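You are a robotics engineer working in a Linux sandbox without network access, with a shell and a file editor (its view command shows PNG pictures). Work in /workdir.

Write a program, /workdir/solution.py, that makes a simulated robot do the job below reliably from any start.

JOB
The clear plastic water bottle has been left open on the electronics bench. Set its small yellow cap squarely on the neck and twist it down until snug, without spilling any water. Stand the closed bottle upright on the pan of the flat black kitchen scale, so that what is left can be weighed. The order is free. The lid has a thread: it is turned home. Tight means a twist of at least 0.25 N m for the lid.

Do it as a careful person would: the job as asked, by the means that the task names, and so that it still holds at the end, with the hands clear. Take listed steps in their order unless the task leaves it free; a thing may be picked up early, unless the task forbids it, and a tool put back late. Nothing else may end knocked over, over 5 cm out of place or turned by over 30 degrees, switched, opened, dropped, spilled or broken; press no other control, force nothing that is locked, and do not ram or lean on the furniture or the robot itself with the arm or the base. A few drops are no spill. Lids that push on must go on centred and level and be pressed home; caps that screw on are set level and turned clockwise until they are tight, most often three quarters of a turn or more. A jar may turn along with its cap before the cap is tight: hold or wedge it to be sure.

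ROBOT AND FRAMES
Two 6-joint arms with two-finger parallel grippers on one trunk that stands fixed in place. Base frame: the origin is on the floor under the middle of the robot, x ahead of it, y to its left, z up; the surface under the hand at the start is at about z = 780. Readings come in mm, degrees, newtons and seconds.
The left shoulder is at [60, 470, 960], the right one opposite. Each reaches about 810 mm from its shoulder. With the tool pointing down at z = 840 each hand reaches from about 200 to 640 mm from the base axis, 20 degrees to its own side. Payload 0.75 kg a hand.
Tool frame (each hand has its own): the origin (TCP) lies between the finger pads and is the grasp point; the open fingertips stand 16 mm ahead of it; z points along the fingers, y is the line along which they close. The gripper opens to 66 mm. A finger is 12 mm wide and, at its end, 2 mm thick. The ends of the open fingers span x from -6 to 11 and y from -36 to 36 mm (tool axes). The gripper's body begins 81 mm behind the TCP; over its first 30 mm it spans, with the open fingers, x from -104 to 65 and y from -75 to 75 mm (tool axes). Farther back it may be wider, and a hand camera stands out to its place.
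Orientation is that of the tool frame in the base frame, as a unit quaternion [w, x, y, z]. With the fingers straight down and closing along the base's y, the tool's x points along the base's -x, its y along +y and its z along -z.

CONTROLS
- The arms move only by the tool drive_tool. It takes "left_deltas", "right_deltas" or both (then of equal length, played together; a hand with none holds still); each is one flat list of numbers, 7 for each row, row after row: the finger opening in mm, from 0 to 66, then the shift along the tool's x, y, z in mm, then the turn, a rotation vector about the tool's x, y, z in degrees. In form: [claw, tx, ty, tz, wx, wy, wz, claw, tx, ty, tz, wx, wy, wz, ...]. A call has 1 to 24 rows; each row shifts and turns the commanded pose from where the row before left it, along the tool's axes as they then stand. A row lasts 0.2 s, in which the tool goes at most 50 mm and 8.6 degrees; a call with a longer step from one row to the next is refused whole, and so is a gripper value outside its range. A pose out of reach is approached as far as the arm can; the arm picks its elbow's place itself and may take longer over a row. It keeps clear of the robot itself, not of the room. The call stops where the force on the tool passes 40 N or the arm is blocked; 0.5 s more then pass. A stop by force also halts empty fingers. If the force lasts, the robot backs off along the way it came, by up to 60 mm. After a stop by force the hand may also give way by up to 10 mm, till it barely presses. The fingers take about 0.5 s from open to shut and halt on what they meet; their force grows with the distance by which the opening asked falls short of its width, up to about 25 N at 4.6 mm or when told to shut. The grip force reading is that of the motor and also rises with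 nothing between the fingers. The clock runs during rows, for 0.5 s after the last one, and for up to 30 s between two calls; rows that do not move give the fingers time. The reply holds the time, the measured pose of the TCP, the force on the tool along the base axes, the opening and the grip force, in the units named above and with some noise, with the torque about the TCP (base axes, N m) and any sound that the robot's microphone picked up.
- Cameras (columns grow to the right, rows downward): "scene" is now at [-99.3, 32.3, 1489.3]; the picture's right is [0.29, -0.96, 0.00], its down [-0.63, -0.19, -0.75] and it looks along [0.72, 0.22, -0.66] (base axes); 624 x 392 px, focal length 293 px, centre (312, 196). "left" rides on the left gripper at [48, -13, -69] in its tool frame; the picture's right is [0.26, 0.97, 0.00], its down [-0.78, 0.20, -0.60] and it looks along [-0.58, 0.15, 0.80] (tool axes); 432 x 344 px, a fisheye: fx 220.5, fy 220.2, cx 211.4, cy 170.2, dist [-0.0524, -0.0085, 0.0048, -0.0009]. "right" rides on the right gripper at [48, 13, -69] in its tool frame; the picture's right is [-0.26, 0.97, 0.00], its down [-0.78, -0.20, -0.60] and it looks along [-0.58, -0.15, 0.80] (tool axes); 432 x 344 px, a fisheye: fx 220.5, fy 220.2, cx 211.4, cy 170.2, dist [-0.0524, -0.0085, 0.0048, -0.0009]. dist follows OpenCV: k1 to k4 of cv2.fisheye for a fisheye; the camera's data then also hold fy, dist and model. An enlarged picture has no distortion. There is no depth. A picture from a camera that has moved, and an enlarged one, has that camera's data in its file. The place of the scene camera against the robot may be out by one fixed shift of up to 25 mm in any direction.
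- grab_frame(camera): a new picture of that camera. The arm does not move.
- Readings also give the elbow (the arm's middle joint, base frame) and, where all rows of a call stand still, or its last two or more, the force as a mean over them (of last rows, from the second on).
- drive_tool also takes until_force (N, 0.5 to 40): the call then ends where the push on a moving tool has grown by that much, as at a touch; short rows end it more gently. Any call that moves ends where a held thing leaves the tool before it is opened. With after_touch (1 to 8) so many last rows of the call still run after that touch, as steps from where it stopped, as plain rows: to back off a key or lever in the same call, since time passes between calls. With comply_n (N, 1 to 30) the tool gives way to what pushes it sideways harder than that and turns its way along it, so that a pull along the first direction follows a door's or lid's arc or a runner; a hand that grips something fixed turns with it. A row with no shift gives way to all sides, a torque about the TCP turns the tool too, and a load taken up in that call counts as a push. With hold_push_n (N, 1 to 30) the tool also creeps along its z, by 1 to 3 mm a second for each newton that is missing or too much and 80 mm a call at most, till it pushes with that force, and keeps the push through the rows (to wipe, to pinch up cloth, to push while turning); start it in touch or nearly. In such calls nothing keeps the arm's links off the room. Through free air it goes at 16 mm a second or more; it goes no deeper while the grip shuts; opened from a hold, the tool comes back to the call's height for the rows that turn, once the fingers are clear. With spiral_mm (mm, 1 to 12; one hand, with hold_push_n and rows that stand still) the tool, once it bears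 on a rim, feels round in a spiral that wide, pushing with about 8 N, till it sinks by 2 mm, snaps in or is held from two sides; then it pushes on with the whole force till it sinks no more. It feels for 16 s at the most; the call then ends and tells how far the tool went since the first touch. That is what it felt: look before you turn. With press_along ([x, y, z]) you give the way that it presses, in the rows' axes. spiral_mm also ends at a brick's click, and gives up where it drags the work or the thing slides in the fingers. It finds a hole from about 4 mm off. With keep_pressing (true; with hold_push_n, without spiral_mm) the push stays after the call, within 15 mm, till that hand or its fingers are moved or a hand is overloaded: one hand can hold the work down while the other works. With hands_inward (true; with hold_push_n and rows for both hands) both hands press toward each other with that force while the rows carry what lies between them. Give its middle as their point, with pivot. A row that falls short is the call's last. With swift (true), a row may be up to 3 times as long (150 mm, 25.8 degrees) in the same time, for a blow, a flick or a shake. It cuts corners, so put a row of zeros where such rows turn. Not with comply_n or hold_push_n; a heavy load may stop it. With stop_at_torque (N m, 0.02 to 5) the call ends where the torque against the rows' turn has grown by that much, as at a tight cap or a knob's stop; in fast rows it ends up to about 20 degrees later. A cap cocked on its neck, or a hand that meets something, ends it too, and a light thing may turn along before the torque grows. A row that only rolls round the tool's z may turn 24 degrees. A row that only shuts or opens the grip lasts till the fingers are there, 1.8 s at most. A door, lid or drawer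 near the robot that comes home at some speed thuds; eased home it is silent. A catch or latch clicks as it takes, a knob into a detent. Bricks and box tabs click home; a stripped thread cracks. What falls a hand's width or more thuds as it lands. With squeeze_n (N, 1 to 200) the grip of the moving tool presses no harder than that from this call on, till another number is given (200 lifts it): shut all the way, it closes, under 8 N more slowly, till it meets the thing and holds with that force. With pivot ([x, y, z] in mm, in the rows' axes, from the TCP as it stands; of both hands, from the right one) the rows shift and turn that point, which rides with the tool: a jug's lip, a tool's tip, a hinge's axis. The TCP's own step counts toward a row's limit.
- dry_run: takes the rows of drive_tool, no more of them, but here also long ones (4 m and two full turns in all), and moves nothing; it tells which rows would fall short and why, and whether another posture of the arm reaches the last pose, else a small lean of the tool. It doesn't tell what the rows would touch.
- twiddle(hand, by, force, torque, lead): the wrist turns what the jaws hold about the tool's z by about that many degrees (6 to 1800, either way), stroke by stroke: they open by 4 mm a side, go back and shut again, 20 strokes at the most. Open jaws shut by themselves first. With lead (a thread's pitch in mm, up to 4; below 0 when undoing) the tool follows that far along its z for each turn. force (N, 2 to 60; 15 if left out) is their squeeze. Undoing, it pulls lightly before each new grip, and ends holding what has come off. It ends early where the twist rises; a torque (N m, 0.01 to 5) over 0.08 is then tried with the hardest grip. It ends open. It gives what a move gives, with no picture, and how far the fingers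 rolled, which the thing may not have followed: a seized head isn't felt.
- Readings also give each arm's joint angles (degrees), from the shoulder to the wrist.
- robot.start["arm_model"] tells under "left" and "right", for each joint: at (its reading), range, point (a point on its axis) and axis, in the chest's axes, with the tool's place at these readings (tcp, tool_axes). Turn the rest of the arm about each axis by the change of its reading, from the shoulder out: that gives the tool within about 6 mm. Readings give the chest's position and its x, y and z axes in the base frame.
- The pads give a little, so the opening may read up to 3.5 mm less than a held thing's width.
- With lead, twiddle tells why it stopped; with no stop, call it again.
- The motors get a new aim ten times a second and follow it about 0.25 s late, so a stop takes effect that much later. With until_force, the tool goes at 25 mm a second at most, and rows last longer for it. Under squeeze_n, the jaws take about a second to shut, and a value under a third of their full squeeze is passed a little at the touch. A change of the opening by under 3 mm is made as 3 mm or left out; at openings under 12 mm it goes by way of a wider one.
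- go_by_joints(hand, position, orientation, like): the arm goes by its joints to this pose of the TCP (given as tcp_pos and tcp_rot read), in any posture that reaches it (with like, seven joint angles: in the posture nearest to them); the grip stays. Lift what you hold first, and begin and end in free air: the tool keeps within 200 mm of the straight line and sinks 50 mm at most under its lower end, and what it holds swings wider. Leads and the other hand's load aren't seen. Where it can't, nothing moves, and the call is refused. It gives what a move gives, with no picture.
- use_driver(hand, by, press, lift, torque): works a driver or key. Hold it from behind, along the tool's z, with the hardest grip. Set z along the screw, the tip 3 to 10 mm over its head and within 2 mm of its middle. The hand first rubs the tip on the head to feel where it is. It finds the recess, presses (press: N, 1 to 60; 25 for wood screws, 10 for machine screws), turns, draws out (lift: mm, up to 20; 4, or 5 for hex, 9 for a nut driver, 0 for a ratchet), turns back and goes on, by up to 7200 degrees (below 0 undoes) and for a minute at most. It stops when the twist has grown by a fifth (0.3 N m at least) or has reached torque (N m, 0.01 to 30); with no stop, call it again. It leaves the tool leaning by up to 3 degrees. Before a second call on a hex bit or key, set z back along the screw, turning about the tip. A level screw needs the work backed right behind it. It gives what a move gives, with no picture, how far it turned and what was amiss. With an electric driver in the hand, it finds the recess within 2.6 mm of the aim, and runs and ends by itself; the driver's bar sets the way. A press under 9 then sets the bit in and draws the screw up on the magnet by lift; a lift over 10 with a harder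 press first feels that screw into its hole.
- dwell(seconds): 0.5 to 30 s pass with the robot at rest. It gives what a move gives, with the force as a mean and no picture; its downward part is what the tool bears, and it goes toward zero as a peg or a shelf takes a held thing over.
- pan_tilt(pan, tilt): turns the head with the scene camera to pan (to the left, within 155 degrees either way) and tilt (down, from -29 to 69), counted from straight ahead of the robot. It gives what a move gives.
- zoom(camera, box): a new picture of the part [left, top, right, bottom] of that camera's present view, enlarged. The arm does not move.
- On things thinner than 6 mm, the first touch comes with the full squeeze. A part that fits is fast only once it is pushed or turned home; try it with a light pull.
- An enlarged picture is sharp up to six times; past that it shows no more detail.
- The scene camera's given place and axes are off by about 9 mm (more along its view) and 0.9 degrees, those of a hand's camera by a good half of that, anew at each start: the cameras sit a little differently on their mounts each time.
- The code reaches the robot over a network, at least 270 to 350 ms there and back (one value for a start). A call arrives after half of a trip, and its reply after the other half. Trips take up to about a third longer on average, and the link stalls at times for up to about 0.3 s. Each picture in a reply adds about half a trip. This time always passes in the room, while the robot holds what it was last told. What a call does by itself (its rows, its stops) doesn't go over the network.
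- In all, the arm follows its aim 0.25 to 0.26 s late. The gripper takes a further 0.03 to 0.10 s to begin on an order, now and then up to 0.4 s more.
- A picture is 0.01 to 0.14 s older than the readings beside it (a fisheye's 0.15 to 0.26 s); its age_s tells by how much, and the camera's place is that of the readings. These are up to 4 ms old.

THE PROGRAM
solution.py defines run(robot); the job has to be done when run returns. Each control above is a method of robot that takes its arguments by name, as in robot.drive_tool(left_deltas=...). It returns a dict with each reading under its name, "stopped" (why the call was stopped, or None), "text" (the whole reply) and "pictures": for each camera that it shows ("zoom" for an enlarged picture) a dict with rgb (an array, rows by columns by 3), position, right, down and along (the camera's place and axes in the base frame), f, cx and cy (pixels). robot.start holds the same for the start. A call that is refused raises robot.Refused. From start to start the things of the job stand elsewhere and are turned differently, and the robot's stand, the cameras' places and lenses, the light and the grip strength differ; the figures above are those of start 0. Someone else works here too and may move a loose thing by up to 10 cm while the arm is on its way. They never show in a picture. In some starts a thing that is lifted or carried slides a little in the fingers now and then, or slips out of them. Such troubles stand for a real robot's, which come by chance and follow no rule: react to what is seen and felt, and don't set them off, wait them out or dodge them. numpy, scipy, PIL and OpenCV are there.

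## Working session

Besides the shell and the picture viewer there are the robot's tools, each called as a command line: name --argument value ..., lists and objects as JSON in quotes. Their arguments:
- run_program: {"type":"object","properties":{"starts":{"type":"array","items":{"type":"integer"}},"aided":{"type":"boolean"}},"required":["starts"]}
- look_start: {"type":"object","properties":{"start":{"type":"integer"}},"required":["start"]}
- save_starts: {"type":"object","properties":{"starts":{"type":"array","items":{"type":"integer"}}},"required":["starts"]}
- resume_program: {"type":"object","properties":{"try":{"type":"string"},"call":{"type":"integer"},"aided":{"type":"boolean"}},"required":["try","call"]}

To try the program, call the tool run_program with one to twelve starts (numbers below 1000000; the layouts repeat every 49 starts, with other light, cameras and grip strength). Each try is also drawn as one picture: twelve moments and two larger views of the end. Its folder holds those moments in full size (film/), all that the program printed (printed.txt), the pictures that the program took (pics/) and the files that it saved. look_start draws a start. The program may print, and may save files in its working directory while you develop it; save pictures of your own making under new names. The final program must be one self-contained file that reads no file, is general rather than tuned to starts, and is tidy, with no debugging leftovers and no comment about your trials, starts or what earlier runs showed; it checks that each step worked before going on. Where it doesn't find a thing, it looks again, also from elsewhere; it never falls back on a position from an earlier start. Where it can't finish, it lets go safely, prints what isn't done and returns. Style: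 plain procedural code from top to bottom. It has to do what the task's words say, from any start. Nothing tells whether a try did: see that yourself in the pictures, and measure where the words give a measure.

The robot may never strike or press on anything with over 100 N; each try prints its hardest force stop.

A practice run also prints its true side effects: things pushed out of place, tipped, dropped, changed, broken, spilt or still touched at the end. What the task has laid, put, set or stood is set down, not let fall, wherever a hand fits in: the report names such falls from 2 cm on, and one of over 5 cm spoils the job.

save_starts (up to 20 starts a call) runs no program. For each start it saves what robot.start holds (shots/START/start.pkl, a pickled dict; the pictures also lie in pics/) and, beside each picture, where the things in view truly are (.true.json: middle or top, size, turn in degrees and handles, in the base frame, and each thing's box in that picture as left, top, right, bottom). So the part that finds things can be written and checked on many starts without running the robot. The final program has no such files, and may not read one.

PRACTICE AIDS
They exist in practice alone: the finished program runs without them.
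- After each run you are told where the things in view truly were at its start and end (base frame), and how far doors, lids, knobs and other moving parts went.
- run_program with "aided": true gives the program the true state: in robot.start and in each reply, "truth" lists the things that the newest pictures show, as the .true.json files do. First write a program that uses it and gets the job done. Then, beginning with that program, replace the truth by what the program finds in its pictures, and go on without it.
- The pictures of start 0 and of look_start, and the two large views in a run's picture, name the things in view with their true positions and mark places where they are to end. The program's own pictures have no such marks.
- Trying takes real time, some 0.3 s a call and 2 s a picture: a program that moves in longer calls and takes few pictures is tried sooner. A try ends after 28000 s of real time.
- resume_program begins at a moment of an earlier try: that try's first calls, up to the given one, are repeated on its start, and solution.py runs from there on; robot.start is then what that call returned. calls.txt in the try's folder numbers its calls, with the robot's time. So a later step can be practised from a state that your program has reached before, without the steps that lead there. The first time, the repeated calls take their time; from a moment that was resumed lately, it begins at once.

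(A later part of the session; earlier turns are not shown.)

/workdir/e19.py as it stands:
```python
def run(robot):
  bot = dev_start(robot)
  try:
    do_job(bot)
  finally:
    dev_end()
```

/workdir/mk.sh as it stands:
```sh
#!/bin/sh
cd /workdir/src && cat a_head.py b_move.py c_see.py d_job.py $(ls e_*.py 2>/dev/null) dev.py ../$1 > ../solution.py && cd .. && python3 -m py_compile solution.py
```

```bash
cd /workdir; cat src/c_see.py
```

```text
# ---------------------------------------------------------------- cameras

def camera_axes(picture):
    return np.array([picture["right"], picture["down"], picture["along"]])


def fisheye_gain(picture, angle):
    return 1 + sum(k * angle ** (2 * i + 2) for i, k in enumerate(picture["dist"]))


def project(picture, points):
    """The pixels at which points appear."""
    local = (points - picture["position"]) @ camera_axes(picture).T
    if picture.get("model") == "fisheye":
        radius = np.linalg.norm(local[..., :2], axis=-1, keepdims=True) + 1e-9
        angle = np.arctan2(radius, local[..., 2:])
        plane = local[..., :2] / radius * angle * fisheye_gain(picture, angle)
    else:
        plane = local[..., :2] / local[..., 2:]
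    return plane * [picture["f"], picture.get("fy", picture["f"])] + [picture["cx"], picture["cy"]]


def rays(picture, pixels):
    """The unit directions in which pixels look."""
    plane = (pixels - np.array([picture["cx"], picture["cy"]])) / [picture["f"], picture.get("fy", picture["f"])]
    radius = np.linalg.norm(plane, axis=-1, keepdims=True) + 1e-9
    angle = np.arctan(radius)
    if picture.get("model") == "fisheye":
        for _ in range(8):
            angle = radius / fisheye_gain(picture, angle)
    return np.concatenate([plane / radius * np.sin(angle), np.cos(angle)], -1) @ camera_axes(picture)


def at_height(picture, pixel, height):
    """The point at a given height that a pixel shows."""
    ray = rays(picture, pixel)
    return picture["position"] + ray * (height - picture["position"][2]) / ray[2]


def sample(image, pixels):
    """Interpolated values of a one-channel image."""
    grid = pixels.reshape(-1, pixels.shape[-2], 2).astype(np.float32)
    values = cv2.remap(image, grid[..., 0], grid[..., 1], cv2.INTER_LINEAR, borderMode=cv2.BORDER_REPLICATE)
    return values.reshape(pixels.shape[:-1])


def look(bot, camera, box=None):
    """A new picture, enlarged if a box is given, with a hand camera's place corrected."""
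    if box is None:
        picture = dict(bot.robot.grab_frame(camera=camera)["pictures"][camera])
    else:
        picture = dict(bot.robot.zoom(camera=camera, box=[int(x) for x in box])["pictures"]["zoom"])
    picture["position"] = np.array(picture["position"], float)
    if camera != "scene":
        place, axes = pose(bot, camera)
        lean = bot.lean[camera]
        picture["position"] = place + lean @ (picture["position"] - place) - axes @ bot.mount_error[camera]
        picture.update({name: lean @ picture[name] for name in ("right", "down", "along")})
    return picture


def present_view(bot, camera):
    """The data of a camera's whole view as it stands now, without taking a picture."""
    if camera == "scene":
        return bot.view["scene"]
    place, axes = pose(bot, camera)
    view = dict(bot.view[camera])
    view["position"] = place + axes @ (view["position"] - bot.mount_error[camera])
    view.update({name: axes @ view[name] for name in ("right", "down", "along")})
    return view


def close_up(bot, camera, place, radius):
    """An enlarged picture of a ball of that radius round a place."""
    view = present_view(bot, camera)
    size = np.array(view["rgb"].shape[1::-1])
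    half = view["f"] * radius / length(place - view["position"])
    half = np.clip(half, size.min() / 12, size.min() / 2) * (size / size.min() if camera == "scene" else 1)
    middle = np.clip(project(view, place), half, size - half)
    return look(bot, camera, [*(middle - half), *(middle + half)])


def calibrate_camera(bot, hand):
    """Find how a hand's camera sits on its mount by matching the edges of the open fingertips."""
    if bot.mount_quality[hand] > 0.85:
        return
    picture = look(bot, hand, [114, 70, 314, 210])
    place, axes = pose(bot, hand)
    points, tangents = [], []
    for side in (-1, 1):
        corners = np.array([[-7.4, 0, 5], [-4.95, 0, 16], [4.95, 0, 16], [4.95, 1.7, 16], [5.4, 9.2, 7]])
        corners = (corners + [FINGER_X, bot.now[hand + "_width"] / 2, 0]) * [1, side, 1]
        for start, end, count in zip(corners, corners[1:], (10, 12, 0, 10)):
            points += [start + share * (end - start) for share in np.linspace(0.1, 0.9, count)]
            tangents += [side * (end - start)] * count
    points = place + np.array(points) @ axes.T
    normals = unit(project(picture, points + 0.01 * np.array(tangents) @ axes.T) - project(picture, points))
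    normals = normals @ [[0, -1], [1, 0]]
    error = np.zeros(3)
    for span, count, blur in ((10, 27, 0.55), (1.2, 11, 0.25), (0.3, 9, 0.2)):
        ticks = np.linspace(-span, span, count)
        trials = error + np.stack(np.meshgrid(ticks, ticks, 1.8 * ticks), -1).reshape(-1, 3) @ camera_axes(picture)
        pixels = project(picture, points + trials[:, None])
        blur *= picture["f"] / 100
        grey = np.log(cv2.GaussianBlur(picture["rgb"].astype(np.float32).mean(2), (0, 0), 0.8 * blur) + 8)
        contrast = sample(grey, pixels + 1.3 * blur * normals) - sample(grey, pixels - 1.3 * blur * normals)
        best = np.sqrt(contrast.clip(0)).mean(1).argmax()
        error = trials[best]
    quality = np.mean(contrast[best] > 0.15)
    if quality > bot.mount_quality[hand]:
        bot.mount_error[hand] = bot.mount_error[hand] + error @ axes
        bot.mount_quality[hand] = quality
    dbg("calib", hand, error @ axes, quality)


# ---------------------------------------------------------------- yellow things

def yellowness(picture):
    """How pure the yellow of each pixel is (0 to 1), and how much yellow light it holds."""
    red, green, blue = cv2.split(cv2.GaussianBlur(picture["rgb"].astype(np.float32), (0, 0), 0.8))
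    return (np.minimum(red, green) - blue) / (green + blue + 20), green - 1.2 * blue


def yellow_patches(picture, least_area, hidden=None):
    """The pixels of each patch that has the warm yellow of cap and ring, largest first."""
    rgb = picture["rgb"].astype(float)
    mask = (yellowness(picture)[0] > 0.26).astype(np.uint8)
    if hidden is not None:
        cv2.fillConvexPoly(mask, cv2.convexHull(project(picture, hidden).astype(np.int32)), 0)
    count, labels, stats, _ = cv2.connectedComponentsWithStats(mask)
    patches = []
    for label in range(1, count):
        if stats[label, cv2.CC_STAT_AREA] >= least_area:
            red, green, _ = rgb[labels == label].mean(0)
            if 0.6 < green / red < 0.93:
                patches.append(np.argwhere(labels == label)[:, ::-1].astype(float))
    return sorted(patches, key=len, reverse=True)


def cap_outline(picture, base, axis, profile=CAP_PROFILE):
    """Points of the cap's silhouette, and the outward direction at each in the picture."""
    points = np.vstack([circle(base + height * axis, axis, radius) for radius, height in profile])
    pixels = project(picture, points)
    normals = circle(np.zeros(3), UP, 1.0, 90)[:, :2]
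    return points[(pixels @ normals.T).argmax(0)], normals


def closed_outline(picture, base, axis):
    """The silhouette that the cap and the ring under it make together on the closed bottle."""
    profile = [(RING_RADIUS, RING_HEIGHT - CAP_ABOVE_FOOT - 1)] + CAP_PROFILE
    return cap_outline(picture, base, axis, [(radius - 0.28, height) for radius, height in profile])


def ring_outline(picture, centre, axis):
    """Points of the ring that do not lie behind the neck, and the outward direction at each."""
    points = circle(centre, axis, RING_RADIUS)
    pixels = project(picture, points)
    normals = unit(np.roll(pixels, -1, 0) - np.roll(pixels, 1, 0)) @ [[0, 1], [-1, 0]]
    toward = unit(np.cross(axis, np.cross(picture["position"] - centre, axis)))
    seen = (points - centre) @ toward > -0.45 * RING_RADIUS
    return points[seen], normals[seen]


def fit_yellow(picture, outline, centre, axis, free, spans=(2.5, 1.2, 0.6, 0.4)):
    """Fit the cap's edge or the ring's line to a picture.

    The first `free` of x, y, z and the two tilts are fitted, searching `spans` mm to either side.
    Returns the centre, the axis and the share of the outline that lies where it should.
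    """
    purity, light = yellowness(picture)
    share = 0.0
    for span in spans:
        points, normals = outline(picture, centre, axis)
        pixels = project(picture, points)
        scale = picture["f"] / ((centre - picture["position"]) @ picture["along"])
        offsets = np.linspace(-span, span, 41) * scale

        def across(image, further):
            return sample(image, pixels[:, None] + (offsets + further)[:, None] * normals[:, None])

        if outline is not ring_outline:
            strength = across(light, -1.2) - across(light, 1.2)
            inside, outside = across(purity, -2 - 0.4 * scale), across(purity, 2 + 0.3 * scale)
        else:
            side = 1 + 1.1 * scale
            strength = across(light, -side / 3) + across(light, side / 3) - across(light, -side) - across(light, side)
            inside, outside = across(purity, 0), np.maximum(across(purity, -side - 1), across(purity, side + 1))
        strength = strength * ((inside > 0.27) & (outside < 0.65 * inside))
        best = strength.argmax(1)
        good = (strength.max(1) > 4) & (best > 0) & (best < 40)
        if good.sum() < 12:
            return centre, axis, 0.0

        def moved(change):
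            change = np.append(change, np.zeros(5 - free))
            return centre + change[:3], rotation(np.append(change[3:], 0))

        def misses(change):
            middle, tilt = moved(change)
            shifted = project(picture, middle + (points - centre) @ tilt.T) - pixels
            return ((shifted * normals).sum(1) - offsets[best])[good] / scale

        fit = least_squares(misses, np.zeros(free), loss="cauchy", f_scale=span / 3, x_scale=1.0)
        centre, tilt = moved(fit.x)
        axis = tilt @ axis
        share = np.sum(np.abs(fit.fun) < 0.15 + 0.7 / scale) / len(points)
    return centre, axis, share


def ball_round(picture, patch, radius):
    """The middle of a ball of that radius that just covers a patch."""
    directions = rays(picture, cv2.convexHull(patch.astype(np.float32))[:, 0])
    middle = unit(directions.mean(0))
    first = unit(np.cross(middle, picture["down"]))
    basis = np.array([first, np.cross(middle, first)])
    plane = directions @ basis.T / (directions @ middle)[:, None]
    offset, spread = cv2.minEnclosingCircle((1000 * plane).astype(np.float32))
    return picture["position"] + unit(1000 * middle + offset @ basis) * radius * np.hypot(1, 1000 / spread)


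def solid_core(patch):
    """A patch without the thin streaks of background that join it."""
    corner = patch.min(0) - 4
    mask = np.zeros((np.ptp(patch, axis=0) + 9).astype(int), np.uint8)
    mask[tuple((patch - corner).astype(int).T)] = 1
    mask = cv2.morphologyEx(mask, cv2.MORPH_CLOSE, np.ones((5, 5), np.uint8))
    size = 2 * int(0.55 * cv2.distanceTransform(mask, cv2.DIST_L2, 3).max()) + 1
    disc = cv2.getStructuringElement(cv2.MORPH_ELLIPSE, (size, size))
    return np.argwhere(cv2.morphologyEx(mask, cv2.MORPH_OPEN, disc)) + corner


def pick_out(picture, outline, hidden=None):
    """The place of the cap's base or of the ring's middle in a close picture, or None."""
    for patch in yellow_patches(picture, 60, hidden)[:4]:
        radius, rise = {cap_outline: (16.6, 6.5), closed_outline: (18.0, 2.5), ring_outline: (16.0, 0)}[outline]
        guess = ball_round(picture, patch if outline is ring_outline else solid_core(patch), radius) - rise * UP
        centre, _, share = fit_yellow(picture, outline, guess, UP, 3, (4, 2, 1, 0.6, 0.4))
        dbg("pick_out", outline.__name__, len(patch), guess, centre, share)
        if share > 0.62:
            return centre
    return None


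def match_circle(picture, usable, centre, radius, within, contrast):
    """Find a level circle near a guess, across which the picture darkens outward by about that contrast.

    Only `usable` pixels count. Returns its centre and the share of it that is seen.
    """
    grey = np.log(cv2.GaussianBlur(picture["rgb"].astype(np.float32).mean(2), (0, 0), 0.9) + 8)
    spokes = circle(np.zeros(3), UP, 1.0)
    for span, step in ((within, 0.3), (0.3, 0.05)):
        ticks = np.arange(-span, span + step / 2, step)
        x, y, wider = (part.ravel() for part in np.meshgrid(ticks, ticks, [-0.2, -0.1, 0, 0.1, 0.2]))
        middles = centre + np.column_stack([x, y, 0 * x])
        inner, outer = (project(picture, middles[:, None] + spokes * (radius + wider + side)[:, None, None])
                        for side in (-0.28, 0.28))
        darkening = np.clip((sample(grey, inner) - sample(grey, outer)) / contrast, -1, 1)
        share = np.mean(darkening * sample(usable, outer), axis=1)
        centre = middles[share.argmax()]
    return centre, share.max()


def bottle_axis(picture, ring):
    """The bottle's axis, from where its mouth and its body lie against the ring in a picture taken down the neck.

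    Returns the axis, and whether the mouth is plain, as it only is from nearly straight above.
    """
    grey = picture["rgb"].mean(2)
    beside_ring = (grey > 0.47 * np.percentile(grey, 90)).astype(np.float32)
    cv2.fillConvexPoly(beside_ring, project(picture, circle(ring, UP, RING_RADIUS + 0.6)).astype(np.int32), 0)
    body, body_share = match_circle(picture, cv2.erode(beside_ring, np.ones((9, 9))),
                                    ring - BODY_BELOW_RING * UP, BODY_RADIUS, 9, 0.08)
    axis = unit(ring - body) if body_share > 0.1 else UP
    mouth, mouth_share = match_circle(picture, np.ones_like(beside_ring), ring + RIM_ABOVE_RING * axis, MOUTH_RADIUS, 0.9, 0.5)
    dbg("axis", np.degrees(axis[:2]), body_share, np.degrees(unit(mouth - ring)[:2]), mouth_share)
    if mouth_share < 0.55:
        return axis, False
    return unit(unit(mouth - ring) + axis * (body_share > 0.1)), True


def neck_from_side(picture, near, within):
    """The middle of the yellow band nearest to a place, judged from the angle that its width takes up."""
    found = []
    for patch in yellow_patches(picture, 25):
        directions = rays(picture, patch)
        ahead = unit(flat(directions.mean(0)))
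        bearings = np.arctan2(directions @ np.cross(UP, ahead), directions @ ahead)
        middle = (bearings.max() + bearings.min()) / 2
        distance = 15.7 / np.sin((np.ptp(bearings) + 1 / picture["f"]) / 2)
        aside = distance * np.sin(bearings - middle)
        to_wall = distance * np.cos(bearings - middle) - np.sqrt((15.7 ** 2 - aside ** 2).clip(0))
        rise = np.median(to_wall * directions[:, 2] / np.hypot(directions[:, 0], directions[:, 1]))
        centre = picture["position"] + distance * rotation(np.degrees(middle) * UP) @ ahead + rise * UP
        dbg("band", len(patch), centre)
        if length(centre - near) < within and abs(centre[2] - near[2]) < 50:
            found.append(centre)
    return found[0] if found else None


# ---------------------------------------------------------------- searching the bench

def turn_head(bot, pan, tilt):
    if bot.head != (pan, tilt):
        bot.now = bot.robot.pan_tilt(pan=pan, tilt=tilt)
        bot.head = (pan, tilt)
        bot.view["scene"] = look(bot, "scene")


def middle_of_scene(bot):
    height, width = bot.view["scene"]["rgb"].shape[:2]
    return look(bot, "scene", [width / 4, height / 4, 3 * width / 4, 3 * height / 4])


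def yellow_spots(picture):
    """The pixels that stand out most from their surroundings by being yellow."""
    purity = yellowness(picture)[0]
    around = cv2.morphologyEx(cv2.GaussianBlur(purity, (0, 0), 2), cv2.MORPH_OPEN, np.ones((35, 35)))
    excess = cv2.GaussianBlur(purity - np.maximum(around, np.median(purity)), (0, 0), 1.6)
    peaks = np.argwhere((excess == cv2.dilate(excess, np.ones((25, 25)))) & (excess > 0.06))
    return peaks[np.argsort(-excess[tuple(peaks.T)])][:, ::-1].astype(float)


def spot_in(bot, camera, picture, outline, height):
    """The place of the cap or the ring at about that height, checked in a close-up; None if it is not shown."""
    guesses = [at_height(picture, pixel, height) for pixel in yellow_spots(picture)]
    for guess in [guess for guess in guesses if 150 < guess[0] < 850 and abs(guess[1]) < 500][:10]:
        centre = pick_out(close_up(bot, camera, guess, 40), outline)
        if centre is not None and abs(centre[2] - height) < 70:
            return centre
    return None


def search_bench(bot, outline, height):
    """Look for the cap or the ring with the head, and then with the right hand's camera; None if not seen."""
    for pan, tilt in HEAD_POSES:
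        turn_head(bot, pan, tilt)
        centre = spot_in(bot, "scene", middle_of_scene(bot), outline, height)
        if centre is not None:
            return centre
    if bot.jaw["right"] > 0 and not is_level(bot, "right"):
        for place in LOOK_OUTS:
            move(bot, "right", place, facing("right", place, 90))
            wait(bot)
            centre = spot_in(bot, "right", look(bot, "right"), outline, height)
            if centre is not None:
                break
        park(bot, "right")
    return centre


def match_scale(picture, near, within, yaws):
    """Match a dark oblong with a pale display, on a light bench, to the view from above round a place.

    Returns how well it fits (0 to 1), the middle of its pan and its yaw.
    """
    ticks = np.arange(-within - 165, within + 166, 3.0)
    grid = near + np.dstack(np.meshgrid(ticks, ticks, [0.0], indexing="ij"))
    grey = sample(cv2.GaussianBlur(picture["rgb"].astype(np.float32).mean(2), (0, 0), 1), project(picture, grid))
    dark = np.clip(2.6 - 4 * grey / np.percentile(grey, 75), 0, 1).astype(np.float32)
    x, y = 3.0 * np.mgrid[-55:56, -55:56]
    matches = []
    for yaw in yaws:
        back = rotation(yaw * UP)[:, 0]
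        along, across = x * back[0] + y * back[1], y * back[0] - x * back[1]
        outside = np.maximum(abs(along) - SCALE_SIZE[0] / 2, abs(across) - SCALE_SIZE[1] / 2)
        display = (abs(along + DISPLAY_BEFORE_MIDDLE) < 18) & (abs(across) < 30)
        black, border = (outside < 6) & ~display, (outside > 6) & (outside < 28)
        template = black / black.sum() - border / border.sum() - 0.15 * display / display.sum()
        score = cv2.filter2D(dark, -1, template.astype(np.float32))[55:-55, 55:-55]
        middle = grid[55:-55, 55:-55].reshape(-1, 3)[score.argmax()]
        matches.append((score.max(), middle + PAN_BEHIND_MIDDLE * back, yaw))
    dbg("scale", *max(matches, key=lambda match: match[0]))
    return max(matches, key=lambda match: match[0])


def find_scale(bot, bench):
    """The middle of the scale's pan and its yaw as the head sees them, given the height at which it sees the bench."""
    for pan, tilt in HEAD_POSES:
        turn_head(bot, pan, tilt)
        picture = middle_of_scene(bot)
        middle = at_height(picture, np.array([picture["cx"], picture["cy"]]), bench + SCALE_HEIGHT / 2)
        score, place, yaw = match_scale(picture, middle, 380, range(0, 360, 6))
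        if score > 0.56:
            return SimpleNamespace(pan=flat(place), yaw=yaw, bench=bench)
    raise GiveUp("the scale could not be found")


def follow_scale(bot, scale):
    """Look at the scale again, which the bottle may partly hide, and note if it has been moved."""
    near = scale.pan + (scale.bench + SCALE_HEIGHT / 2) * UP
    score, place, yaw = match_scale(close_up(bot, "scene", near, 230), near, 135, range(scale.yaw - 48, scale.yaw + 49, 6))
    if score > 0.45 and length(place - near) > 14:
        scale.pan, scale.yaw = flat(place), yaw
```

```bash
cd /workdir; cat src/d_job.py
```

```text
# ---------------------------------------------------------------- the bottle

def start_up(robot):
    """Note where the hands are and how their cameras sit."""
    bot = SimpleNamespace(robot=robot, now=robot.start, head=None, capped=False, below_ring=None, aim={}, jaw={}, view={},
                          lean={}, mount_error={}, mount_quality={})
    for hand in SHOULDER:
        place, axes = bot.aim[hand] = read_pose(bot, hand)
        bot.jaw[hand], bot.lean[hand] = 66, np.eye(3)
        bot.mount_error[hand], bot.mount_quality[hand] = np.zeros(3), 0.5
        view = dict(robot.start["pictures"][hand])
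        view["position"] = (view["position"] - place) @ axes
        view.update({name: view[name] @ axes for name in ("right", "down", "along")})
        bot.view[hand] = view
    return bot


def holds_bottle(bot, hand):
    return bot.jaw[hand] == 0 and bot.now[hand + "_width"] > 18


def close_on_bottle(bot, hand, band, stations, below_ring):
    """Steer the level hand by its camera onto the bottle, by way of (back, rise) stations, and grip it.

    `band` is where the yellow ring, or the cap on it, is thought to be. Returns whether the bottle is held.
    """
    band_above_ring = CAP_ABOVE_FOOT + CAP_HEIGHT / 2 - RING_HEIGHT if bot.capped else 0
    for _ in range(10):
        back, rise = stations[0]
        axes = facing(hand, band, 0)
        reach(bot, hand, band - back * axes[:, 2] + (rise - band_above_ring) * UP, axes, 3 if back < 80 else 9, 25)
        calibrate_camera(bot, hand)
        show(bot, hand, "station %d" % back)
        seen = neck_from_side(close_up(bot, hand, band, 28 + back / 4), band, 25 + back / 4)
        if seen is None:
            seen = neck_from_side(close_up(bot, hand, band, 130), band, 170)
        if seen is None:
            return False
        tr(bot); dbg("seen", seen, seen - band)
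        stations = stations[1:] if length(flat(seen - band)) < 6 + back / 3 else BOTTLE_STATIONS
        band = bot.band = seen
        if not stations:
            break
    else:
        return False
    axes = facing(hand, band, 0)
    reach(bot, hand, band - (below_ring + band_above_ring) * UP - FINGER_X * axes[:, 0], axes, 1.5, 8)
    show(bot, hand, "at bottle")
    set_jaws(bot, hand, 0, squeeze=8, rows=8)
    set_jaws(bot, hand, 0)
    show(bot, hand, "gripped"); tr(bot, True)
    bot.below_ring = below_ring
    return holds_bottle(bot, hand)


def back_off(bot, hand, distance=110):
    """Open a level hand and draw it straight back from the bottle."""
    set_jaws(bot, hand, 66)
    place, axes = pose(bot, hand)
    shift_by(bot, hand, -distance * unit(flat(axes[:, 2])), step=12)


def grip_bottle(bot, hand, below_ring):
    """Find the bottle and take hold of it from the side, trying again if it has been moved or is missed."""
    for _ in range(4):
        outline, height = (closed_outline, CAP_ABOVE_FOOT) if bot.capped else (ring_outline, RING_HEIGHT)
        band = search_bench(bot, outline, TABLE + height)
        dbg("bottle in scene", band); tr(bot)
        if band is not None:
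            band[2] = TABLE + height + bot.capped * CAP_HEIGHT / 2
            room = length(flat(band - SHOULDER[hand])) - 305
            if close_on_bottle(bot, hand, band, [(min(190, room), 25)] + BOTTLE_STATIONS, below_ring):
                return
            back_off(bot, hand)
        park(bot, hand)
    raise GiveUp("the bottle could not be found and gripped")


def open_gently(bot, hand):
    """Open the fingers in stages, so that a leaning bottle rights itself between them."""
    width = bot.now[hand + "_width"]
    for opening in (width + 7, width + 16, 66):
        set_jaws(bot, hand, min(opening, 66))
        if bot.capped: show(bot, hand, "open"); tr(bot, True)


def renew_grip(bot, hand, below_ring):
    """Let go of the standing bottle and take it anew."""
    open_gently(bot, hand)
    if not close_on_bottle(bot, hand, flat(pose(bot, hand)[0]) + bot.band[2] * UP, BOTTLE_STATIONS[1:], below_ring):
        back_off(bot, hand)
        park(bot, hand)
        grip_bottle(bot, hand, below_ring)


def yellow_in_hand(bot, hand):
    """Which pixels show yellow in a close picture of what the fingers hold."""
    return (yellowness(close_up(bot, hand, pose(bot, hand)[0], 32))[0] > 0.26).astype(np.uint8)


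def has_slid(bot, hand):
    """Whether the bottle's ring has left the place in the picture that it had when the lift began."""
    near_yellow = cv2.dilate(yellow_in_hand(bot, hand), np.ones((25, 25), np.uint8))
    dbg("yellow", np.sum(bot.grip_mark), np.sum(near_yellow & bot.grip_mark) / max(np.sum(bot.grip_mark), 1))
    return np.sum(near_yellow & bot.grip_mark) < 0.6 * np.sum(bot.grip_mark)


def carry(bot, hand, target, watch=True):
    """Take the held bottle to a place of the tool in short legs, upright. Returns False once it slides or is lost."""
    for _ in range(40):
        place, axes = pose(bot, hand)
        way = target - place
        rise = min(np.clip(way[2] * (0.45 if length(flat(way)) > 10 else 1), -12, 12), place[2] + MOST_SAG - bot.aim[hand][0][2])
        if length(flat(way)) < 4 and (abs(way[2]) < 5 or way[2] > 0 and rise < 2):
            break
        shift = flat(way) * min(1, 28 / max(length(flat(way)), 1)) + rise * UP
        upright = facing(hand, place + shift, 0) @ bot.grip_tilt
        ran = shift_by(bot, hand, shift, 0.7 * turn_between(axes, upright), step=7)
        show(bot, hand, "carry")
        if not ran or not holds_bottle(bot, hand):
            return False
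        slid = watch and has_slid(bot, hand)
        tr(bot, bot.capped)
        if slid:
            shift_by(bot, hand, -flat(shift) / 2, step=4)
            return False
    return True


def lift(bot, hand):
    """Raise the bottle, which has just been gripped, a little way straight up. Returns whether it came along."""
    place, axes = pose(bot, hand)
    bot.grip_mark = yellow_in_hand(bot, hand)
    bot.grip_tilt = facing(hand, place, 0).T @ axes
    return carry(bot, hand, place + CARRY_HEIGHT * UP)


def set_down(bot, hand, floor):
    """Lower the held bottle until it stands: the hand then stays put while its aim sinks below it.

    `floor` is the tool's height at which that is expected; higher up, sticking joints are the likelier cause.
    """
    heights = []
    while holds_bottle(bot, hand) and len(heights) < 45:
        heights.append(pose(bot, hand)[0][2])
        low = heights[-1] < floor + 13
        still = len(heights) > 2 and heights[-3] - heights[-1] < 1.5
        if still and heights[-1] > bot.aim[hand][0][2] + (2 if low else 20):
            return
        if not shift_by(bot, hand, -4 * UP, step=2) and low:
            return
        show(bot, hand, "lower")


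def shift_bottle(bot, spot, below_ring):
    """Stand the open bottle on a spot with the left hand, which then holds it that far below the ring."""
    for _ in range(40):
        place = pose(bot, "left")[0]
        arrived = length(flat(place - spot)) < (32 if bot.below_ring == below_ring else 20)
        wanted = below_ring if arrived else NECK_GRIP
        if bot.below_ring != wanted:
            renew_grip(bot, "left", wanted)
        elif arrived:
            return
        else:
            if lift(bot, "left"):
                carry(bot, "left", flat(spot) + (place[2] + CARRY_HEIGHT) * UP)
            set_down(bot, "left", place[2]); tr(bot, True)
            bot.below_ring = None
    raise GiveUp("the bottle kept sliding in the fingers")


def release_bottle(bot, hand):
    """Let go of the standing bottle and take the hand out of the way."""
    open_gently(bot, hand)
    back_off(bot, hand); tr(bot, True)
    park(bot, hand)


# ---------------------------------------------------------------- fetching the cap

def room_beside(bot, base):
    """How far the bottle stands to the left of the right arm when that reaches for the cap."""
    return (pose(bot, "left")[0] - base) @ np.cross(UP, outward("right", base))


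def clear_way(bot, base):
    """Move the bottle aside, keeping it well on the bench, if the right hand has no room to reach the cap."""
    room, ahead = room_beside(bot, base), outward("right", base)
    dbg("room", room)
    if room < 145:
        spot = pose(bot, "left")[0] + (185 - room) * np.cross(UP, ahead)
        shift_bottle(bot, spot + ahead * max(0, WORK_SPOT[0] + 10 - spot[0]) / ahead[0], NECK_GRIP)


def over_cap(base, rise, pitch):
    """The place and axes of the right tool when it points at the cap's middle from `rise` above its base."""
    axes = facing("right", base, pitch)
    middle = base + CAP_HEIGHT / 2 * UP
    return middle + axes[:, 2] * (rise - CAP_HEIGHT / 2) / axes[2, 2] - CAP_IN_TOOL[0] * axes[:, 0], axes


def pitch_for(base):
    """Straight down where the arm reaches that way, and otherwise at a slant."""
    return 90 if length(flat(base - SHOULDER["right"])) < TOP_DOWN_REACH else 65


def pick_cap(bot, base):
    """Steer the right hand down over the cap and grip it. Returns whether it is held."""
    set_jaws(bot, "right", 66, rows=1)
    if pose(bot, "right")[0][2] > 1000:
        move(bot, "right", within_reach(base, 440) + 1060 * UP, facing("right", base, 90), step=40)
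    stations = [(160, 40), (75, 0), (42, 0)]
    for _ in range(8):
        rise, back = stations[0]
        place, axes = over_cap(base, rise, pitch_for(base))
        reach(bot, "right", place - back * outward("right", base), axes, 2 if rise < 50 else 10, 25)
        show(bot, "right", "station %d" % rise)
        calibrate_camera(bot, "right")
        seen = pick_out(close_up(bot, "right", base, 20 + rise / 4), cap_outline)
        if seen is None:
            seen = pick_out(close_up(bot, "right", base, 130), cap_outline)
        if seen is None or room_beside(bot, seen) < 122:
            return False
        tr(bot); dbg("seen", seen, seen - base, "room", room_beside(bot, seen))
        settled = length(seen - base) < 5 + rise / 3 and (rise > 50 or pitch_for(seen) <= pitch_for(base))
        stations = stations[1:] if settled else [(75, 0), (42, 0)]
        pitch, base = pitch_for(base), seen
        if not stations:
            break
    else:
        return False
    set_jaws(bot, "right", 50, rows=1)
    for rise in (26, 18):
        reach(bot, "right", *over_cap(base, rise, pitch), 1.0, 6)
        base = fit_yellow(close_up(bot, "right", base, 24), cap_outline, base, UP, 3)[0]
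        show(bot, "right", "low")
    place, axes = pose(bot, "right")
    bot.cap_in_tool, bot.cap_pitch, bot.bench_height = (base - place) @ axes, pitch, base[2]
    dbg("cap in tool", bot.cap_in_tool, "bench", base[2])
    set_jaws(bot, "right", 0, squeeze=8, rows=8)
    set_jaws(bot, "right", 0)
    show(bot, "right", "gripped"); tr(bot, True)
    return holds_cap(bot)


def holds_cap(bot):
    return bot.jaw["right"] == 0 and 24 < bot.now["right_width"] < 35


def held_cap(bot):
    """Where the base of the cap in the right hand is now."""
    place, axes = pose(bot, "right")
    return place + axes @ bot.cap_in_tool


def cap_sits_well(bot, slack):
    """Look at the held cap. Returns whether it is gripped from above and within `slack` of its proper place."""
    if not holds_cap(bot) or bot.cap_pitch != 90:
        return False
    seen = pick_out(close_up(bot, "right", held_cap(bot) + 8 * UP, 30), cap_outline)
    if seen is None:
        return False
    place, axes = pose(bot, "right")
    bot.cap_in_tool = (seen - place) @ axes
    dbg("cap sits", bot.cap_in_tool, bot.now["right_width"]); tr(bot)
    return length(bot.cap_in_tool - CAP_IN_TOOL) < slack


def bring_cap(bot, spot, rise, within=6):
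    """Take the held cap to that far above a spot of the bench."""
    axes = bot.lean["right"] @ facing("right", spot, bot.cap_pitch)
    reach(bot, "right", flat(spot) + (bot.bench_height + rise) * UP - axes @ bot.cap_in_tool, axes, within, 12)


def put_cap_down(bot):
    """Lay the held cap beside the work spot. Returns its place, or None if it is no longer in the hand."""
    height = held_cap(bot)[2] - bot.bench_height
    bring_cap(bot, CAP_SPOT, height if height < 100 else 260)
    bring_cap(bot, CAP_SPOT, 25)
    bring_cap(bot, CAP_SPOT, 2, within=2)
    base = held_cap(bot) if holds_cap(bot) else None
    set_jaws(bot, "right", 66)
    shift_by(bot, "right", 60 * UP, step=10)
    dbg("put down", base); tr(bot, True)
    return base
```

```bash
cd /workdir; cat src/e_seat.py src/e_turn.py src/e_weigh.py src/dev.py
```

```text
# ---------------------------------------------------------------- setting the cap on the neck

def round_held_cap(bot):
    """Points that enclose the held cap, to hide it when the ring is looked for."""
    return np.vstack([circle(held_cap(bot) + height * UP, UP, CAP_RADIUS + 2.5) for height in (-2, CAP_HEIGHT + 2)])


def look_down_bottle(bot):
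    """Bring the right camera over the open neck, and learn from the upright bottle how the hand truly leans.

    Returns the middle of the ring, or None.
    """
    ring = flat(pose(bot, "left")[0]) + (TABLE + RING_HEIGHT) * UP
    lens = bot.view["right"]["position"] - bot.mount_error["right"]
    near, plain_views = False, 0
    for aside in NECK_VIEWS:
        axes = bot.lean["right"] @ facing("right", ring, 90)
        reach(bot, "right", ring + (130 if near else 155) * UP - axes @ lens + axes[:, :2] @ aside, axes, 2.5, 12)
        show(bot, "right", "look down")
        picture = close_up(bot, "right", ring, 26 if near else 60)
        seen = pick_out(picture, ring_outline, round_held_cap(bot))
        if seen is not None and near:
            axis, plain = bottle_axis(picture, seen)
            upright = rotation(np.degrees(np.cross(axis, UP)))
            place = pose(bot, "right")[0]
            bot.lean["right"] = upright @ bot.lean["right"]
            seen = place + upright @ (seen - place)
            plain_views += plain
        near = seen is not None
        ring = seen if near else ring
        if plain_views == 2:
            break
    return ring if near else None


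def measure_fit(bot, ring, span):
    """Measure the held cap and the ring in one picture. Returns the ring's middle, or None if either is unclear."""
    cap = held_cap(bot)
    picture = close_up(bot, "right", (cap + ring) / 2 + 6 * UP, 23 + 0.3 * (cap - ring)[2])
    spans = (span, span / 2, 0.8, 0.5, 0.4)
    cap, _, cap_share = fit_yellow(picture, cap_outline, cap, UP, 3, spans)
    seen, _, ring_share = fit_yellow(picture, ring_outline, ring, UP, 3, spans)
    place, axes = pose(bot, "right")
    dbg("fit held", (cap - place) @ axes, cap_share, "ring", seen, ring_share)
    if cap_share < 0.55 or ring_share < 0.4:
        return None
    bot.cap_in_tool = (cap - place) @ axes
    return seen


def sink_cap(bot, rim, goal):
    """Lower the cap, keeping it centred, until it is `goal` above the rim or is held up. Returns its height."""
    free_lag = -np.inf
    for _ in range(60):
        miss = rim - held_cap(bot)
        gap, aside = -miss[2], flat(miss)
        lag = pose(bot, "right")[0][2] - bot.aim["right"][0][2]
        if gap > 1.5 or free_lag == -np.inf:
            free_lag = max(free_lag, lag)
        dbg("  sink", gap, aside @ pose(bot, "right")[1][:, :2], "lag", lag - free_lag, "F", bot.now["right_force"][2])
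        centred = length(aside) < 0.35 + 0.08 * max(gap - 2, 0) or gap < 0
        if gap < goal + 0.7 and centred or lag > free_lag + 3.5:
            break
        down = min(np.clip(0.4 * gap, 1.5, 5), max(gap - goal, 1.0)) if centred else 0.3 * (gap > max(goal, 1.5))
        gain = 0.3 if gap < -2 else 0.6 if length(aside) < 2 else 0.9
        nudge(bot, "right", gain * aside - down * UP)
    return gap


def raise_cap(bot, rim, height):
    """Draw the cap straight up until it is that far above the rim."""
    for _ in range(20):
        miss = rim - held_cap(bot)
        if -miss[2] > height:
            return
        nudge(bot, "right", 5 * UP + 0.5 * flat(miss))


def seat_cap(bot):
    """Set the held cap over the neck, so that it sinks onto the thread. Returns whether it sits there."""
    bring_cap(bot, CAP_SPOT, 260)
    ring = look_down_bottle(bot) if holds_cap(bot) else None
    if ring is None or not cap_sits_well(bot, 8):
        return False
    axes = bot.lean["right"] @ facing("right", ring, 90)
    reach(bot, "right", ring + (RIM_ABOVE_RING + 28) * UP - axes @ bot.cap_in_tool, axes, 2, 10)
    ring = measure_fit(bot, ring, 5)
    for offset in SEAT_OFFSETS:
        to_rim = RIM_ABOVE_RING * UP + axes[:, :2] @ offset
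        if ring is not None:
            sink_cap(bot, ring + to_rim, 8)
            ring = measure_fit(bot, ring, 3)
        if ring is None:
            break
        gap = sink_cap(bot, ring + to_rim, -12)
        dbg("RESULT", offset, "gap", gap); tr(bot, True)
        if gap < -4.5:
            return True
        raise_cap(bot, ring + to_rim, 15)
    shift_by(bot, "right", 45 * UP, step=5)
    return False


# ---------------------------------------------------------------- screwing the cap down

def centre_on_cap(bot, base):
    """Bring the open fingers plumb and evenly round the cap on the neck. Returns where its base is."""
    axes = facing("right", base, 90)
    shift_by(bot, "right", np.zeros(3), turn_between(pose(bot, "right")[1], axes))
    for _ in range(2):
        seen, _, share = fit_yellow(close_up(bot, "right", base + 6 * UP, 26), cap_outline, base, UP, 3)
        if share > 0.4:
            base = seen
        P, A = pose(bot, "right"); dbg("cap in tool", (base - P) @ A, share, "tilt", turn_between(A, axes))
        reach(bot, "right", base + 12 * UP - 0.5 * axes[:, 0], axes, 0.7, 5)
    return base


def roll(bot, degrees):
    """Turn the right hand clockwise about its own line. Returns the torque that then opposes it."""
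    along = bot.aim["right"][1][:, 2]
    count = int(np.ceil(abs(degrees) / 13))
    drive(bot, "right", [(np.zeros(3), along * degrees / count)] * count + [(np.zeros(3), np.zeros(3))] * 3)
    return -np.dot(bot.now["right_wrist_torque"], along)


def grip_cap(bot):
    set_jaws(bot, "right", 0, squeeze=8, rows=6)
    set_jaws(bot, "right", 0)


def take_cap_off(bot, base, turned):
    """Undo a cap that has been turned by so much, and lift it off the neck."""
    for _ in range(int(turned / STROKE) + 2):
        base = centre_on_cap(bot, base)
        roll(bot, STROKE)
        grip_cap(bot)
        roll(bot, -STROKE)
        set_jaws(bot, "right", 48)
        tr(bot, True)
    base = centre_on_cap(bot, base)
    grip_cap(bot)
    place, axes = pose(bot, "right")
    bot.cap_in_tool = (base - place) @ axes
    raise_cap(bot, base, 45)
    if held_cap(bot)[2] < base[2] + 40:
        raise GiveUp("the cap is stuck on the neck")


def screw_cap(bot):
    """Turn the seated cap stroke by stroke until it is tight, while the left hand holds the bottle down on the bench.

    Returns whether it ran down its thread to that; a cap that jams early or never takes is lifted off again.
    """
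    checkpoint(bot, "seated")
    base = held_cap(bot)
    set_jaws(bot, "right", 48)
    shift_by(bot, "left", -HOLD_DOWN * UP, step=4)
    friction = (np.mean([roll(bot, 10) for _ in range(3)]) - np.mean([roll(bot, -10) for _ in range(3)])) / 2
    dbg("friction", friction)
    turned, snug_at, done = 0.0, [], False
    while not done and turned < 900:
        base = centre_on_cap(bot, base)
        grip_cap(bot)
        if not holds_cap(bot):
            raise GiveUp("the cap on the neck could not be gripped")
        stroke, twist = 0.0, 0.0
        while not done and stroke < STROKE + 40 * (twist > 0.17):
            step = 4 if twist > 0.17 else 13
            stroke, twist = stroke + step, roll(bot, step) - friction
            dbg("twist", turned + stroke, twist, bot.now["right_width"])
            if twist > SNUG_TWIST:
                snug_at.append(turned + stroke)
            done = twist > FIRM_TWIST or len(snug_at) > 10
        turned += stroke
        tr(bot, True)
        set_jaws(bot, "right", 48)
        roll(bot, -stroke)
    tight = done and snug_at[0] > 150
    if not tight:
        take_cap_off(bot, base, min(turned, 450))
    shift_by(bot, "left", HOLD_DOWN * UP, step=4)
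    return tight


# ---------------------------------------------------------------- the job

def find_cap(bot):
    """The place of the cap on the bench. The bottle is moved aside if it hides the cap or is in the right hand's way."""
    set_jaws(bot, "right", 66)
    park(bot, "right")
    base = search_bench(bot, cap_outline, TABLE)
    if base is None:
        shift_bottle(bot, SIDE_SPOT, NECK_GRIP)
        base = search_bench(bot, cap_outline, TABLE)
    if base is None:
        raise GiveUp("the cap could not be found")
    base[2] = TABLE
    dbg("cap in scene", base); tr(bot)
    clear_way(bot, base)
    return base


def close_bottle(bot):
    """Hold the bottle with the left hand, and fetch the cap, seat it and screw it down with the right."""
    park(bot, "right")
    park_level(bot, "left")
    grip_bottle(bot, "left", NECK_GRIP)
    checkpoint(bot, "held")
    base = None
    for _ in range(10):
        if pick_cap(bot, find_cap(bot) if base is None else base):
            bring_cap(bot, held_cap(bot), 40)
            bring_cap(bot, CAP_SPOT, 40)
            if cap_sits_well(bot, 4):
                shift_bottle(bot, WORK_SPOT, SHOULDER_GRIP)
                checkpoint(bot, "ready")
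                if cap_sits_well(bot, 5) and seat_cap(bot) and screw_cap(bot):
                    bot.capped = True
                    checkpoint(bot, "tight")
                    set_jaws(bot, "right", 66)
                    park_level(bot, "right")
                    release_bottle(bot, "left")
                    checkpoint(bot, "free")
                    return
        base = put_cap_down(bot) if holds_cap(bot) else None
    raise GiveUp("the cap could not be set on the neck and turned tight")


def find_closed_bottle(bot):
    """The base of the cap on the closed bottle as the head sees it."""
    base = search_bench(bot, closed_outline, TABLE + CAP_ABOVE_FOOT)
    if base is None:
        raise GiveUp("the closed bottle could not be found")
    return base


def sighted(bot, base, foot):
    """Where the closed bottle is, from the head's line of sight to its cap and the height of its foot."""
    eye = bot.view["scene"]["position"]
    return flat(eye + (base - eye) * (foot + CAP_ABOVE_FOOT - eye[2]) / (base[2] - eye[2]))


def hand_offset(bot, offset, foot):
    """Look at the bottle in the right hand, to renew the offset from what the head sees to that hand's readings."""
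    hand = pose(bot, "right")[0]
    seen = pick_out(close_up(bot, "scene", flat(hand) + (foot + CAP_ABOVE_FOOT) * UP, 85), closed_outline)
    dbg("OFFSET", offset, None if seen is None else flat(hand) - sighted(bot, seen, foot))
    return offset if seen is None else flat(hand) - sighted(bot, seen, foot)


def carry_to_pan(bot, scale, base):
    """Carry the gripped bottle to the pan and set it down there, or on the bench if it slides early on the way."""
    start = pose(bot, "right")[0]
    raised = SCALE_HEIGHT * (length(sighted(bot, base, scale.bench + SCALE_HEIGHT) - scale.pan) < ON_SCALE)
    floor = start[2] - raised
    offset = hand_offset(bot, flat(start) - sighted(bot, base, scale.bench + raised), scale.bench + raised)
    steady = lift(bot, "right")
    if steady and length(flat(scale.pan + offset - start)) < CLEAR_OF_SCALE + 60:
        steady = carry(bot, "right", flat(start) + (floor + SCALE_CARRY_HEIGHT) * UP)
    if not steady:
        return set_down(bot, "right", start[2])
    for _ in range(5):
        way = length(flat(scale.pan + offset - pose(bot, "right")[0]))
        if not holds_bottle(bot, "right") or way < (9 if steady else 20):
            break
        if not steady and way > CLEAR_OF_SCALE:
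            return set_down(bot, "right", floor)
        height = floor + SCALE_CARRY_HEIGHT + (0 if steady else 10)
        steady = carry(bot, "right", scale.pan + offset + height * UP, watch=steady) and steady
        follow_scale(bot, scale)
        if steady:
            offset = hand_offset(bot, offset, scale.bench + pose(bot, "right")[0][2] - floor - SETTLING)
    checkpoint(bot, "hover")
    set_down(bot, "right", floor + SCALE_HEIGHT)


def weigh_bottle(bot):
    """Stand the closed bottle on the pan with the right hand, and check from the head that it is there."""
    base = find_closed_bottle(bot)
    scale = find_scale(bot, base[2] - CAP_ABOVE_FOOT)
    for _ in range(10):
        grip_bottle(bot, "right", CLOSED_GRIP)
        carry_to_pan(bot, scale, base); tr(bot, True)
        release_bottle(bot, "right")
        base = find_closed_bottle(bot)
        follow_scale(bot, scale)
        dbg("CHECK", base, scale.pan, "off", sighted(bot, base, scale.bench + SCALE_HEIGHT) - scale.pan); tr(bot)
        if length(sighted(bot, base, scale.bench + SCALE_HEIGHT) - scale.pan) < ON_PAN:
            return
    raise GiveUp("the bottle could not be stood on the pan")


def let_go(bot):
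    """Put down whatever is still held, and take the hands clear."""
    if holds_cap(bot) and not is_level(bot, "right") and length(flat(held_cap(bot) - pose(bot, "left")[0])) > 40:
        put_cap_down(bot)
    for hand in ("right", "left"):
        if is_level(bot, hand) and bot.jaw[hand] == 0:
            set_down(bot, hand, TABLE + RING_HEIGHT)
            release_bottle(bot, hand)
        else:
            set_jaws(bot, hand, 66)
            park(bot, hand)


def do_job(bot):
    try:
        close_bottle(bot)
        weigh_bottle(bot)
        print("Done: the cap is tight and the bottle stands on the pan.")
    except (GiveUp, bot.robot.Refused) as trouble:
        dbg("GIVEUP", trouble)
        left_over = "the bottle is not on the pan" if bot.capped else "the cap is not tight and the bottle is not on the pan"
        print(f"Not done: {left_over}, because {trouble}.")
        let_go(bot)


# ======== dev overlay
import pickle, builtins, os
np.set_printoptions(precision=2, suppress=True, linewidth=220)
_OUT = None; LOG = []; _BOT = []; CALLS = [0]
def dbg(*a):
    global _OUT
    if _OUT is None: _OUT = open('dev.txt', 'w')
    t = _BOT[0].now['clock'] if _BOT else 0
    builtins.print('%6.1f #%d' % (t, CALLS[0]), *[round(float(x), 2) if isinstance(x, (float, np.floating)) else x for x in a], file=_OUT, flush=True)
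class Spy:
    def __init__(s, robot): s._r = robot; s.start = robot.start; s.Refused = robot.Refused; s.truth = {}
    def __getattr__(s, name):
        f = getattr(s._r, name)
        def g(**kw):
            CALLS[0] += 1
            r = f(**kw)
            if r.get('truth'): s.truth = {t['name']: t for t in r['truth']}
            if name not in ('grab_frame', 'zoom'):
                x = [l for l in r['text'].split('\n') if l and not l.startswith(('left_', 'right_', 'chest', 'head', 'clock', 'left joints', 'right joints', 'stops so far'))]
                if x: dbg('   >>', name, x)
            else:
                cam = kw['camera']; p = r['pictures'][cam if name == 'grab_frame' else 'zoom']; b = _BOT[0]
                LOG.append(dict(call=CALLS[0], cam=cam, box=kw.get('box'), pic=p, now={k: v for k, v in b.now.items() if k not in ('pictures', 'arm_model', 'truth')}, truth=r.get('truth'), mount=dict(b.mount_error), lean=dict(b.lean), tag=getattr(b, 'tag', '')))
            return r
        return g
def truth(bot, fresh=True, cam='right'):
    if fresh: bot.robot.grab_frame(camera=cam); LOG.pop()
    return bot.robot.truth
def tr(bot, fresh=False, tag=''):
    T = truth(bot, fresh); b = T.get('water bottle', {}); l = T.get('lid', {})
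    dbg('      truth', tag, 'B', b.get('centre'), b.get('yaw'), b.get('tilt'), b.get('foot_top_z'), ' L', l.get('centre'), l.get('yaw'), l.get('tilt'))
def show(bot, h, tag=''):
    p, R = pose(bot, h); n = bot.now
    dbg(tag, h, 'p', p, 'err', p-bot.aim[h][0], 'rerr', turn_between(bot.aim[h][1], R).round(1), 'F', n[h+'_force'], 'T', n[h+'_wrist_torque'], 'w', n[h+'_width'], 'q', n[h+'_joint angles'])
def checkpoint(bot, name, **extra):
    st = {k: v for k, v in vars(bot).items() if k != 'robot'}
    pickle.dump((CALLS[0], st, extra), open('cp_%s.pkl' % name, 'wb')); dbg('== checkpoint', name, CALLS[0])
def restore(robot, path):
    CALLS[0], st, extra = pickle.load(open(path, 'rb'))
    bot = SimpleNamespace(robot=Spy(robot), **st); _BOT[:] = [bot]; wait(bot)
    if not hasattr(bot, 'lean'): bot.lean = dict(left=np.eye(3), right=np.eye(3))
    return bot, extra
def resume(robot, name, runs='*'):
    import glob
    for f in sorted(glob.glob('/workdir/runs/%s_start*/cp_%s.pkl' % (runs, name)), reverse=True):
        st = pickle.load(open(f, 'rb'))[1]
        if all(length(np.array(st['now'][h + '_tcp_pos']) - robot.start[h + '_tcp_pos']) < 1.0 for h in SHOULDER) and abs(st['now']['clock'] - robot.start['clock']) < 3:
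            return restore(robot, f)
    raise Exception('no checkpoint')
def dev_start(robot):
    bot = start_up(Spy(robot)); _BOT[:] = [bot]; return bot
def dev_end():
    pickle.dump(LOG, open('log.pkl', 'wb'))
```

```bash
cd /workdir; ./mk.sh e19.py && echo ok; ls runs | tail -40 | tr '\n' ' '; cat ev.py
```

```text
ok
030_start3 030_start7 031_start3 032_start1 032_start10 032_start11 032_start2 032_start24 032_start25 032_start37 032_start4 032_start5 032_start6 032_start8 032_start9 033_start49 033_start50 033_start61 033_start62 033_start63 033_start64 033_start65 033_start66 033_start67 033_start68 033_start69 033_start70 034_start10 034_start11 034_start12 034_start13 034_start14 034_start15 034_start16 034_start17 034_start18 034_start19 034_start20 034_start9 035_start20 import sys,re,glob
# one-line event trace of each start of a run
for d in sorted(glob.glob(f'runs/{sys.argv[1]}_start*'),key=lambda x:int(x.split('start')[1])):
    if len(sys.argv)>2 and d.split('start')[1] not in sys.argv[2:]: continue
    out=[];legs=0;tw=[]
    for l in open(d+'/dev.txt'):
        m=re.match(r'\s*([\d.]+) #(\d+) (.*)',l)
        if not m: continue
        t=m[3];n=m[2]
        if t.startswith('carry'): legs+=1; continue
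        if t.startswith('twist'): tw.append(t.split()); continue
        e=None
        if t.startswith('gripped'): e='%s%s@%s'%(t.split()[1][0].upper(),re.search(r' w ([\d.]+)',t)[1],n)
        elif t.startswith('yellow') and float(t.split()[2])<0.6: e='SLID'
        elif t.startswith('cap sits'):
            v=[float(x) for x in re.search(r'\[(.*)\]',t)[1].split()]
            if abs(v[2]-17)>2.5 or abs(v[0]-1.8)>2.5: e='capslid(%.0f,%.0f)'%(v[0],v[2])
        elif t.startswith('put down'): e='putdown'
        elif t.startswith('RESULT'): e='gap%.1f'%float(t.split()[-1])
        elif '>>' in t: e='LEFT' if 'left the tool' in t else 'FORCE@'+n if 'force' in t else 'heard(%s)@%s'%(t.split('heard: ')[1][:14],n) if 'heard' in t else t[:70]
        elif t.startswith('CHECK'): e='off'+re.sub(r'\s+',' ',t.split('off')[1])
        elif t.startswith('GIVEUP'): e=t
        elif 'checkpoint' in t and ('tight' in t): e='T%s:%s'%(tw[-1][1],tw[-1][2]) if tw else 'T'
        if e:
            if legs: out.append('c%d'%legs); legs=0
            out.append(e)
    print(d.split('_')[1],' '.join(out))
```

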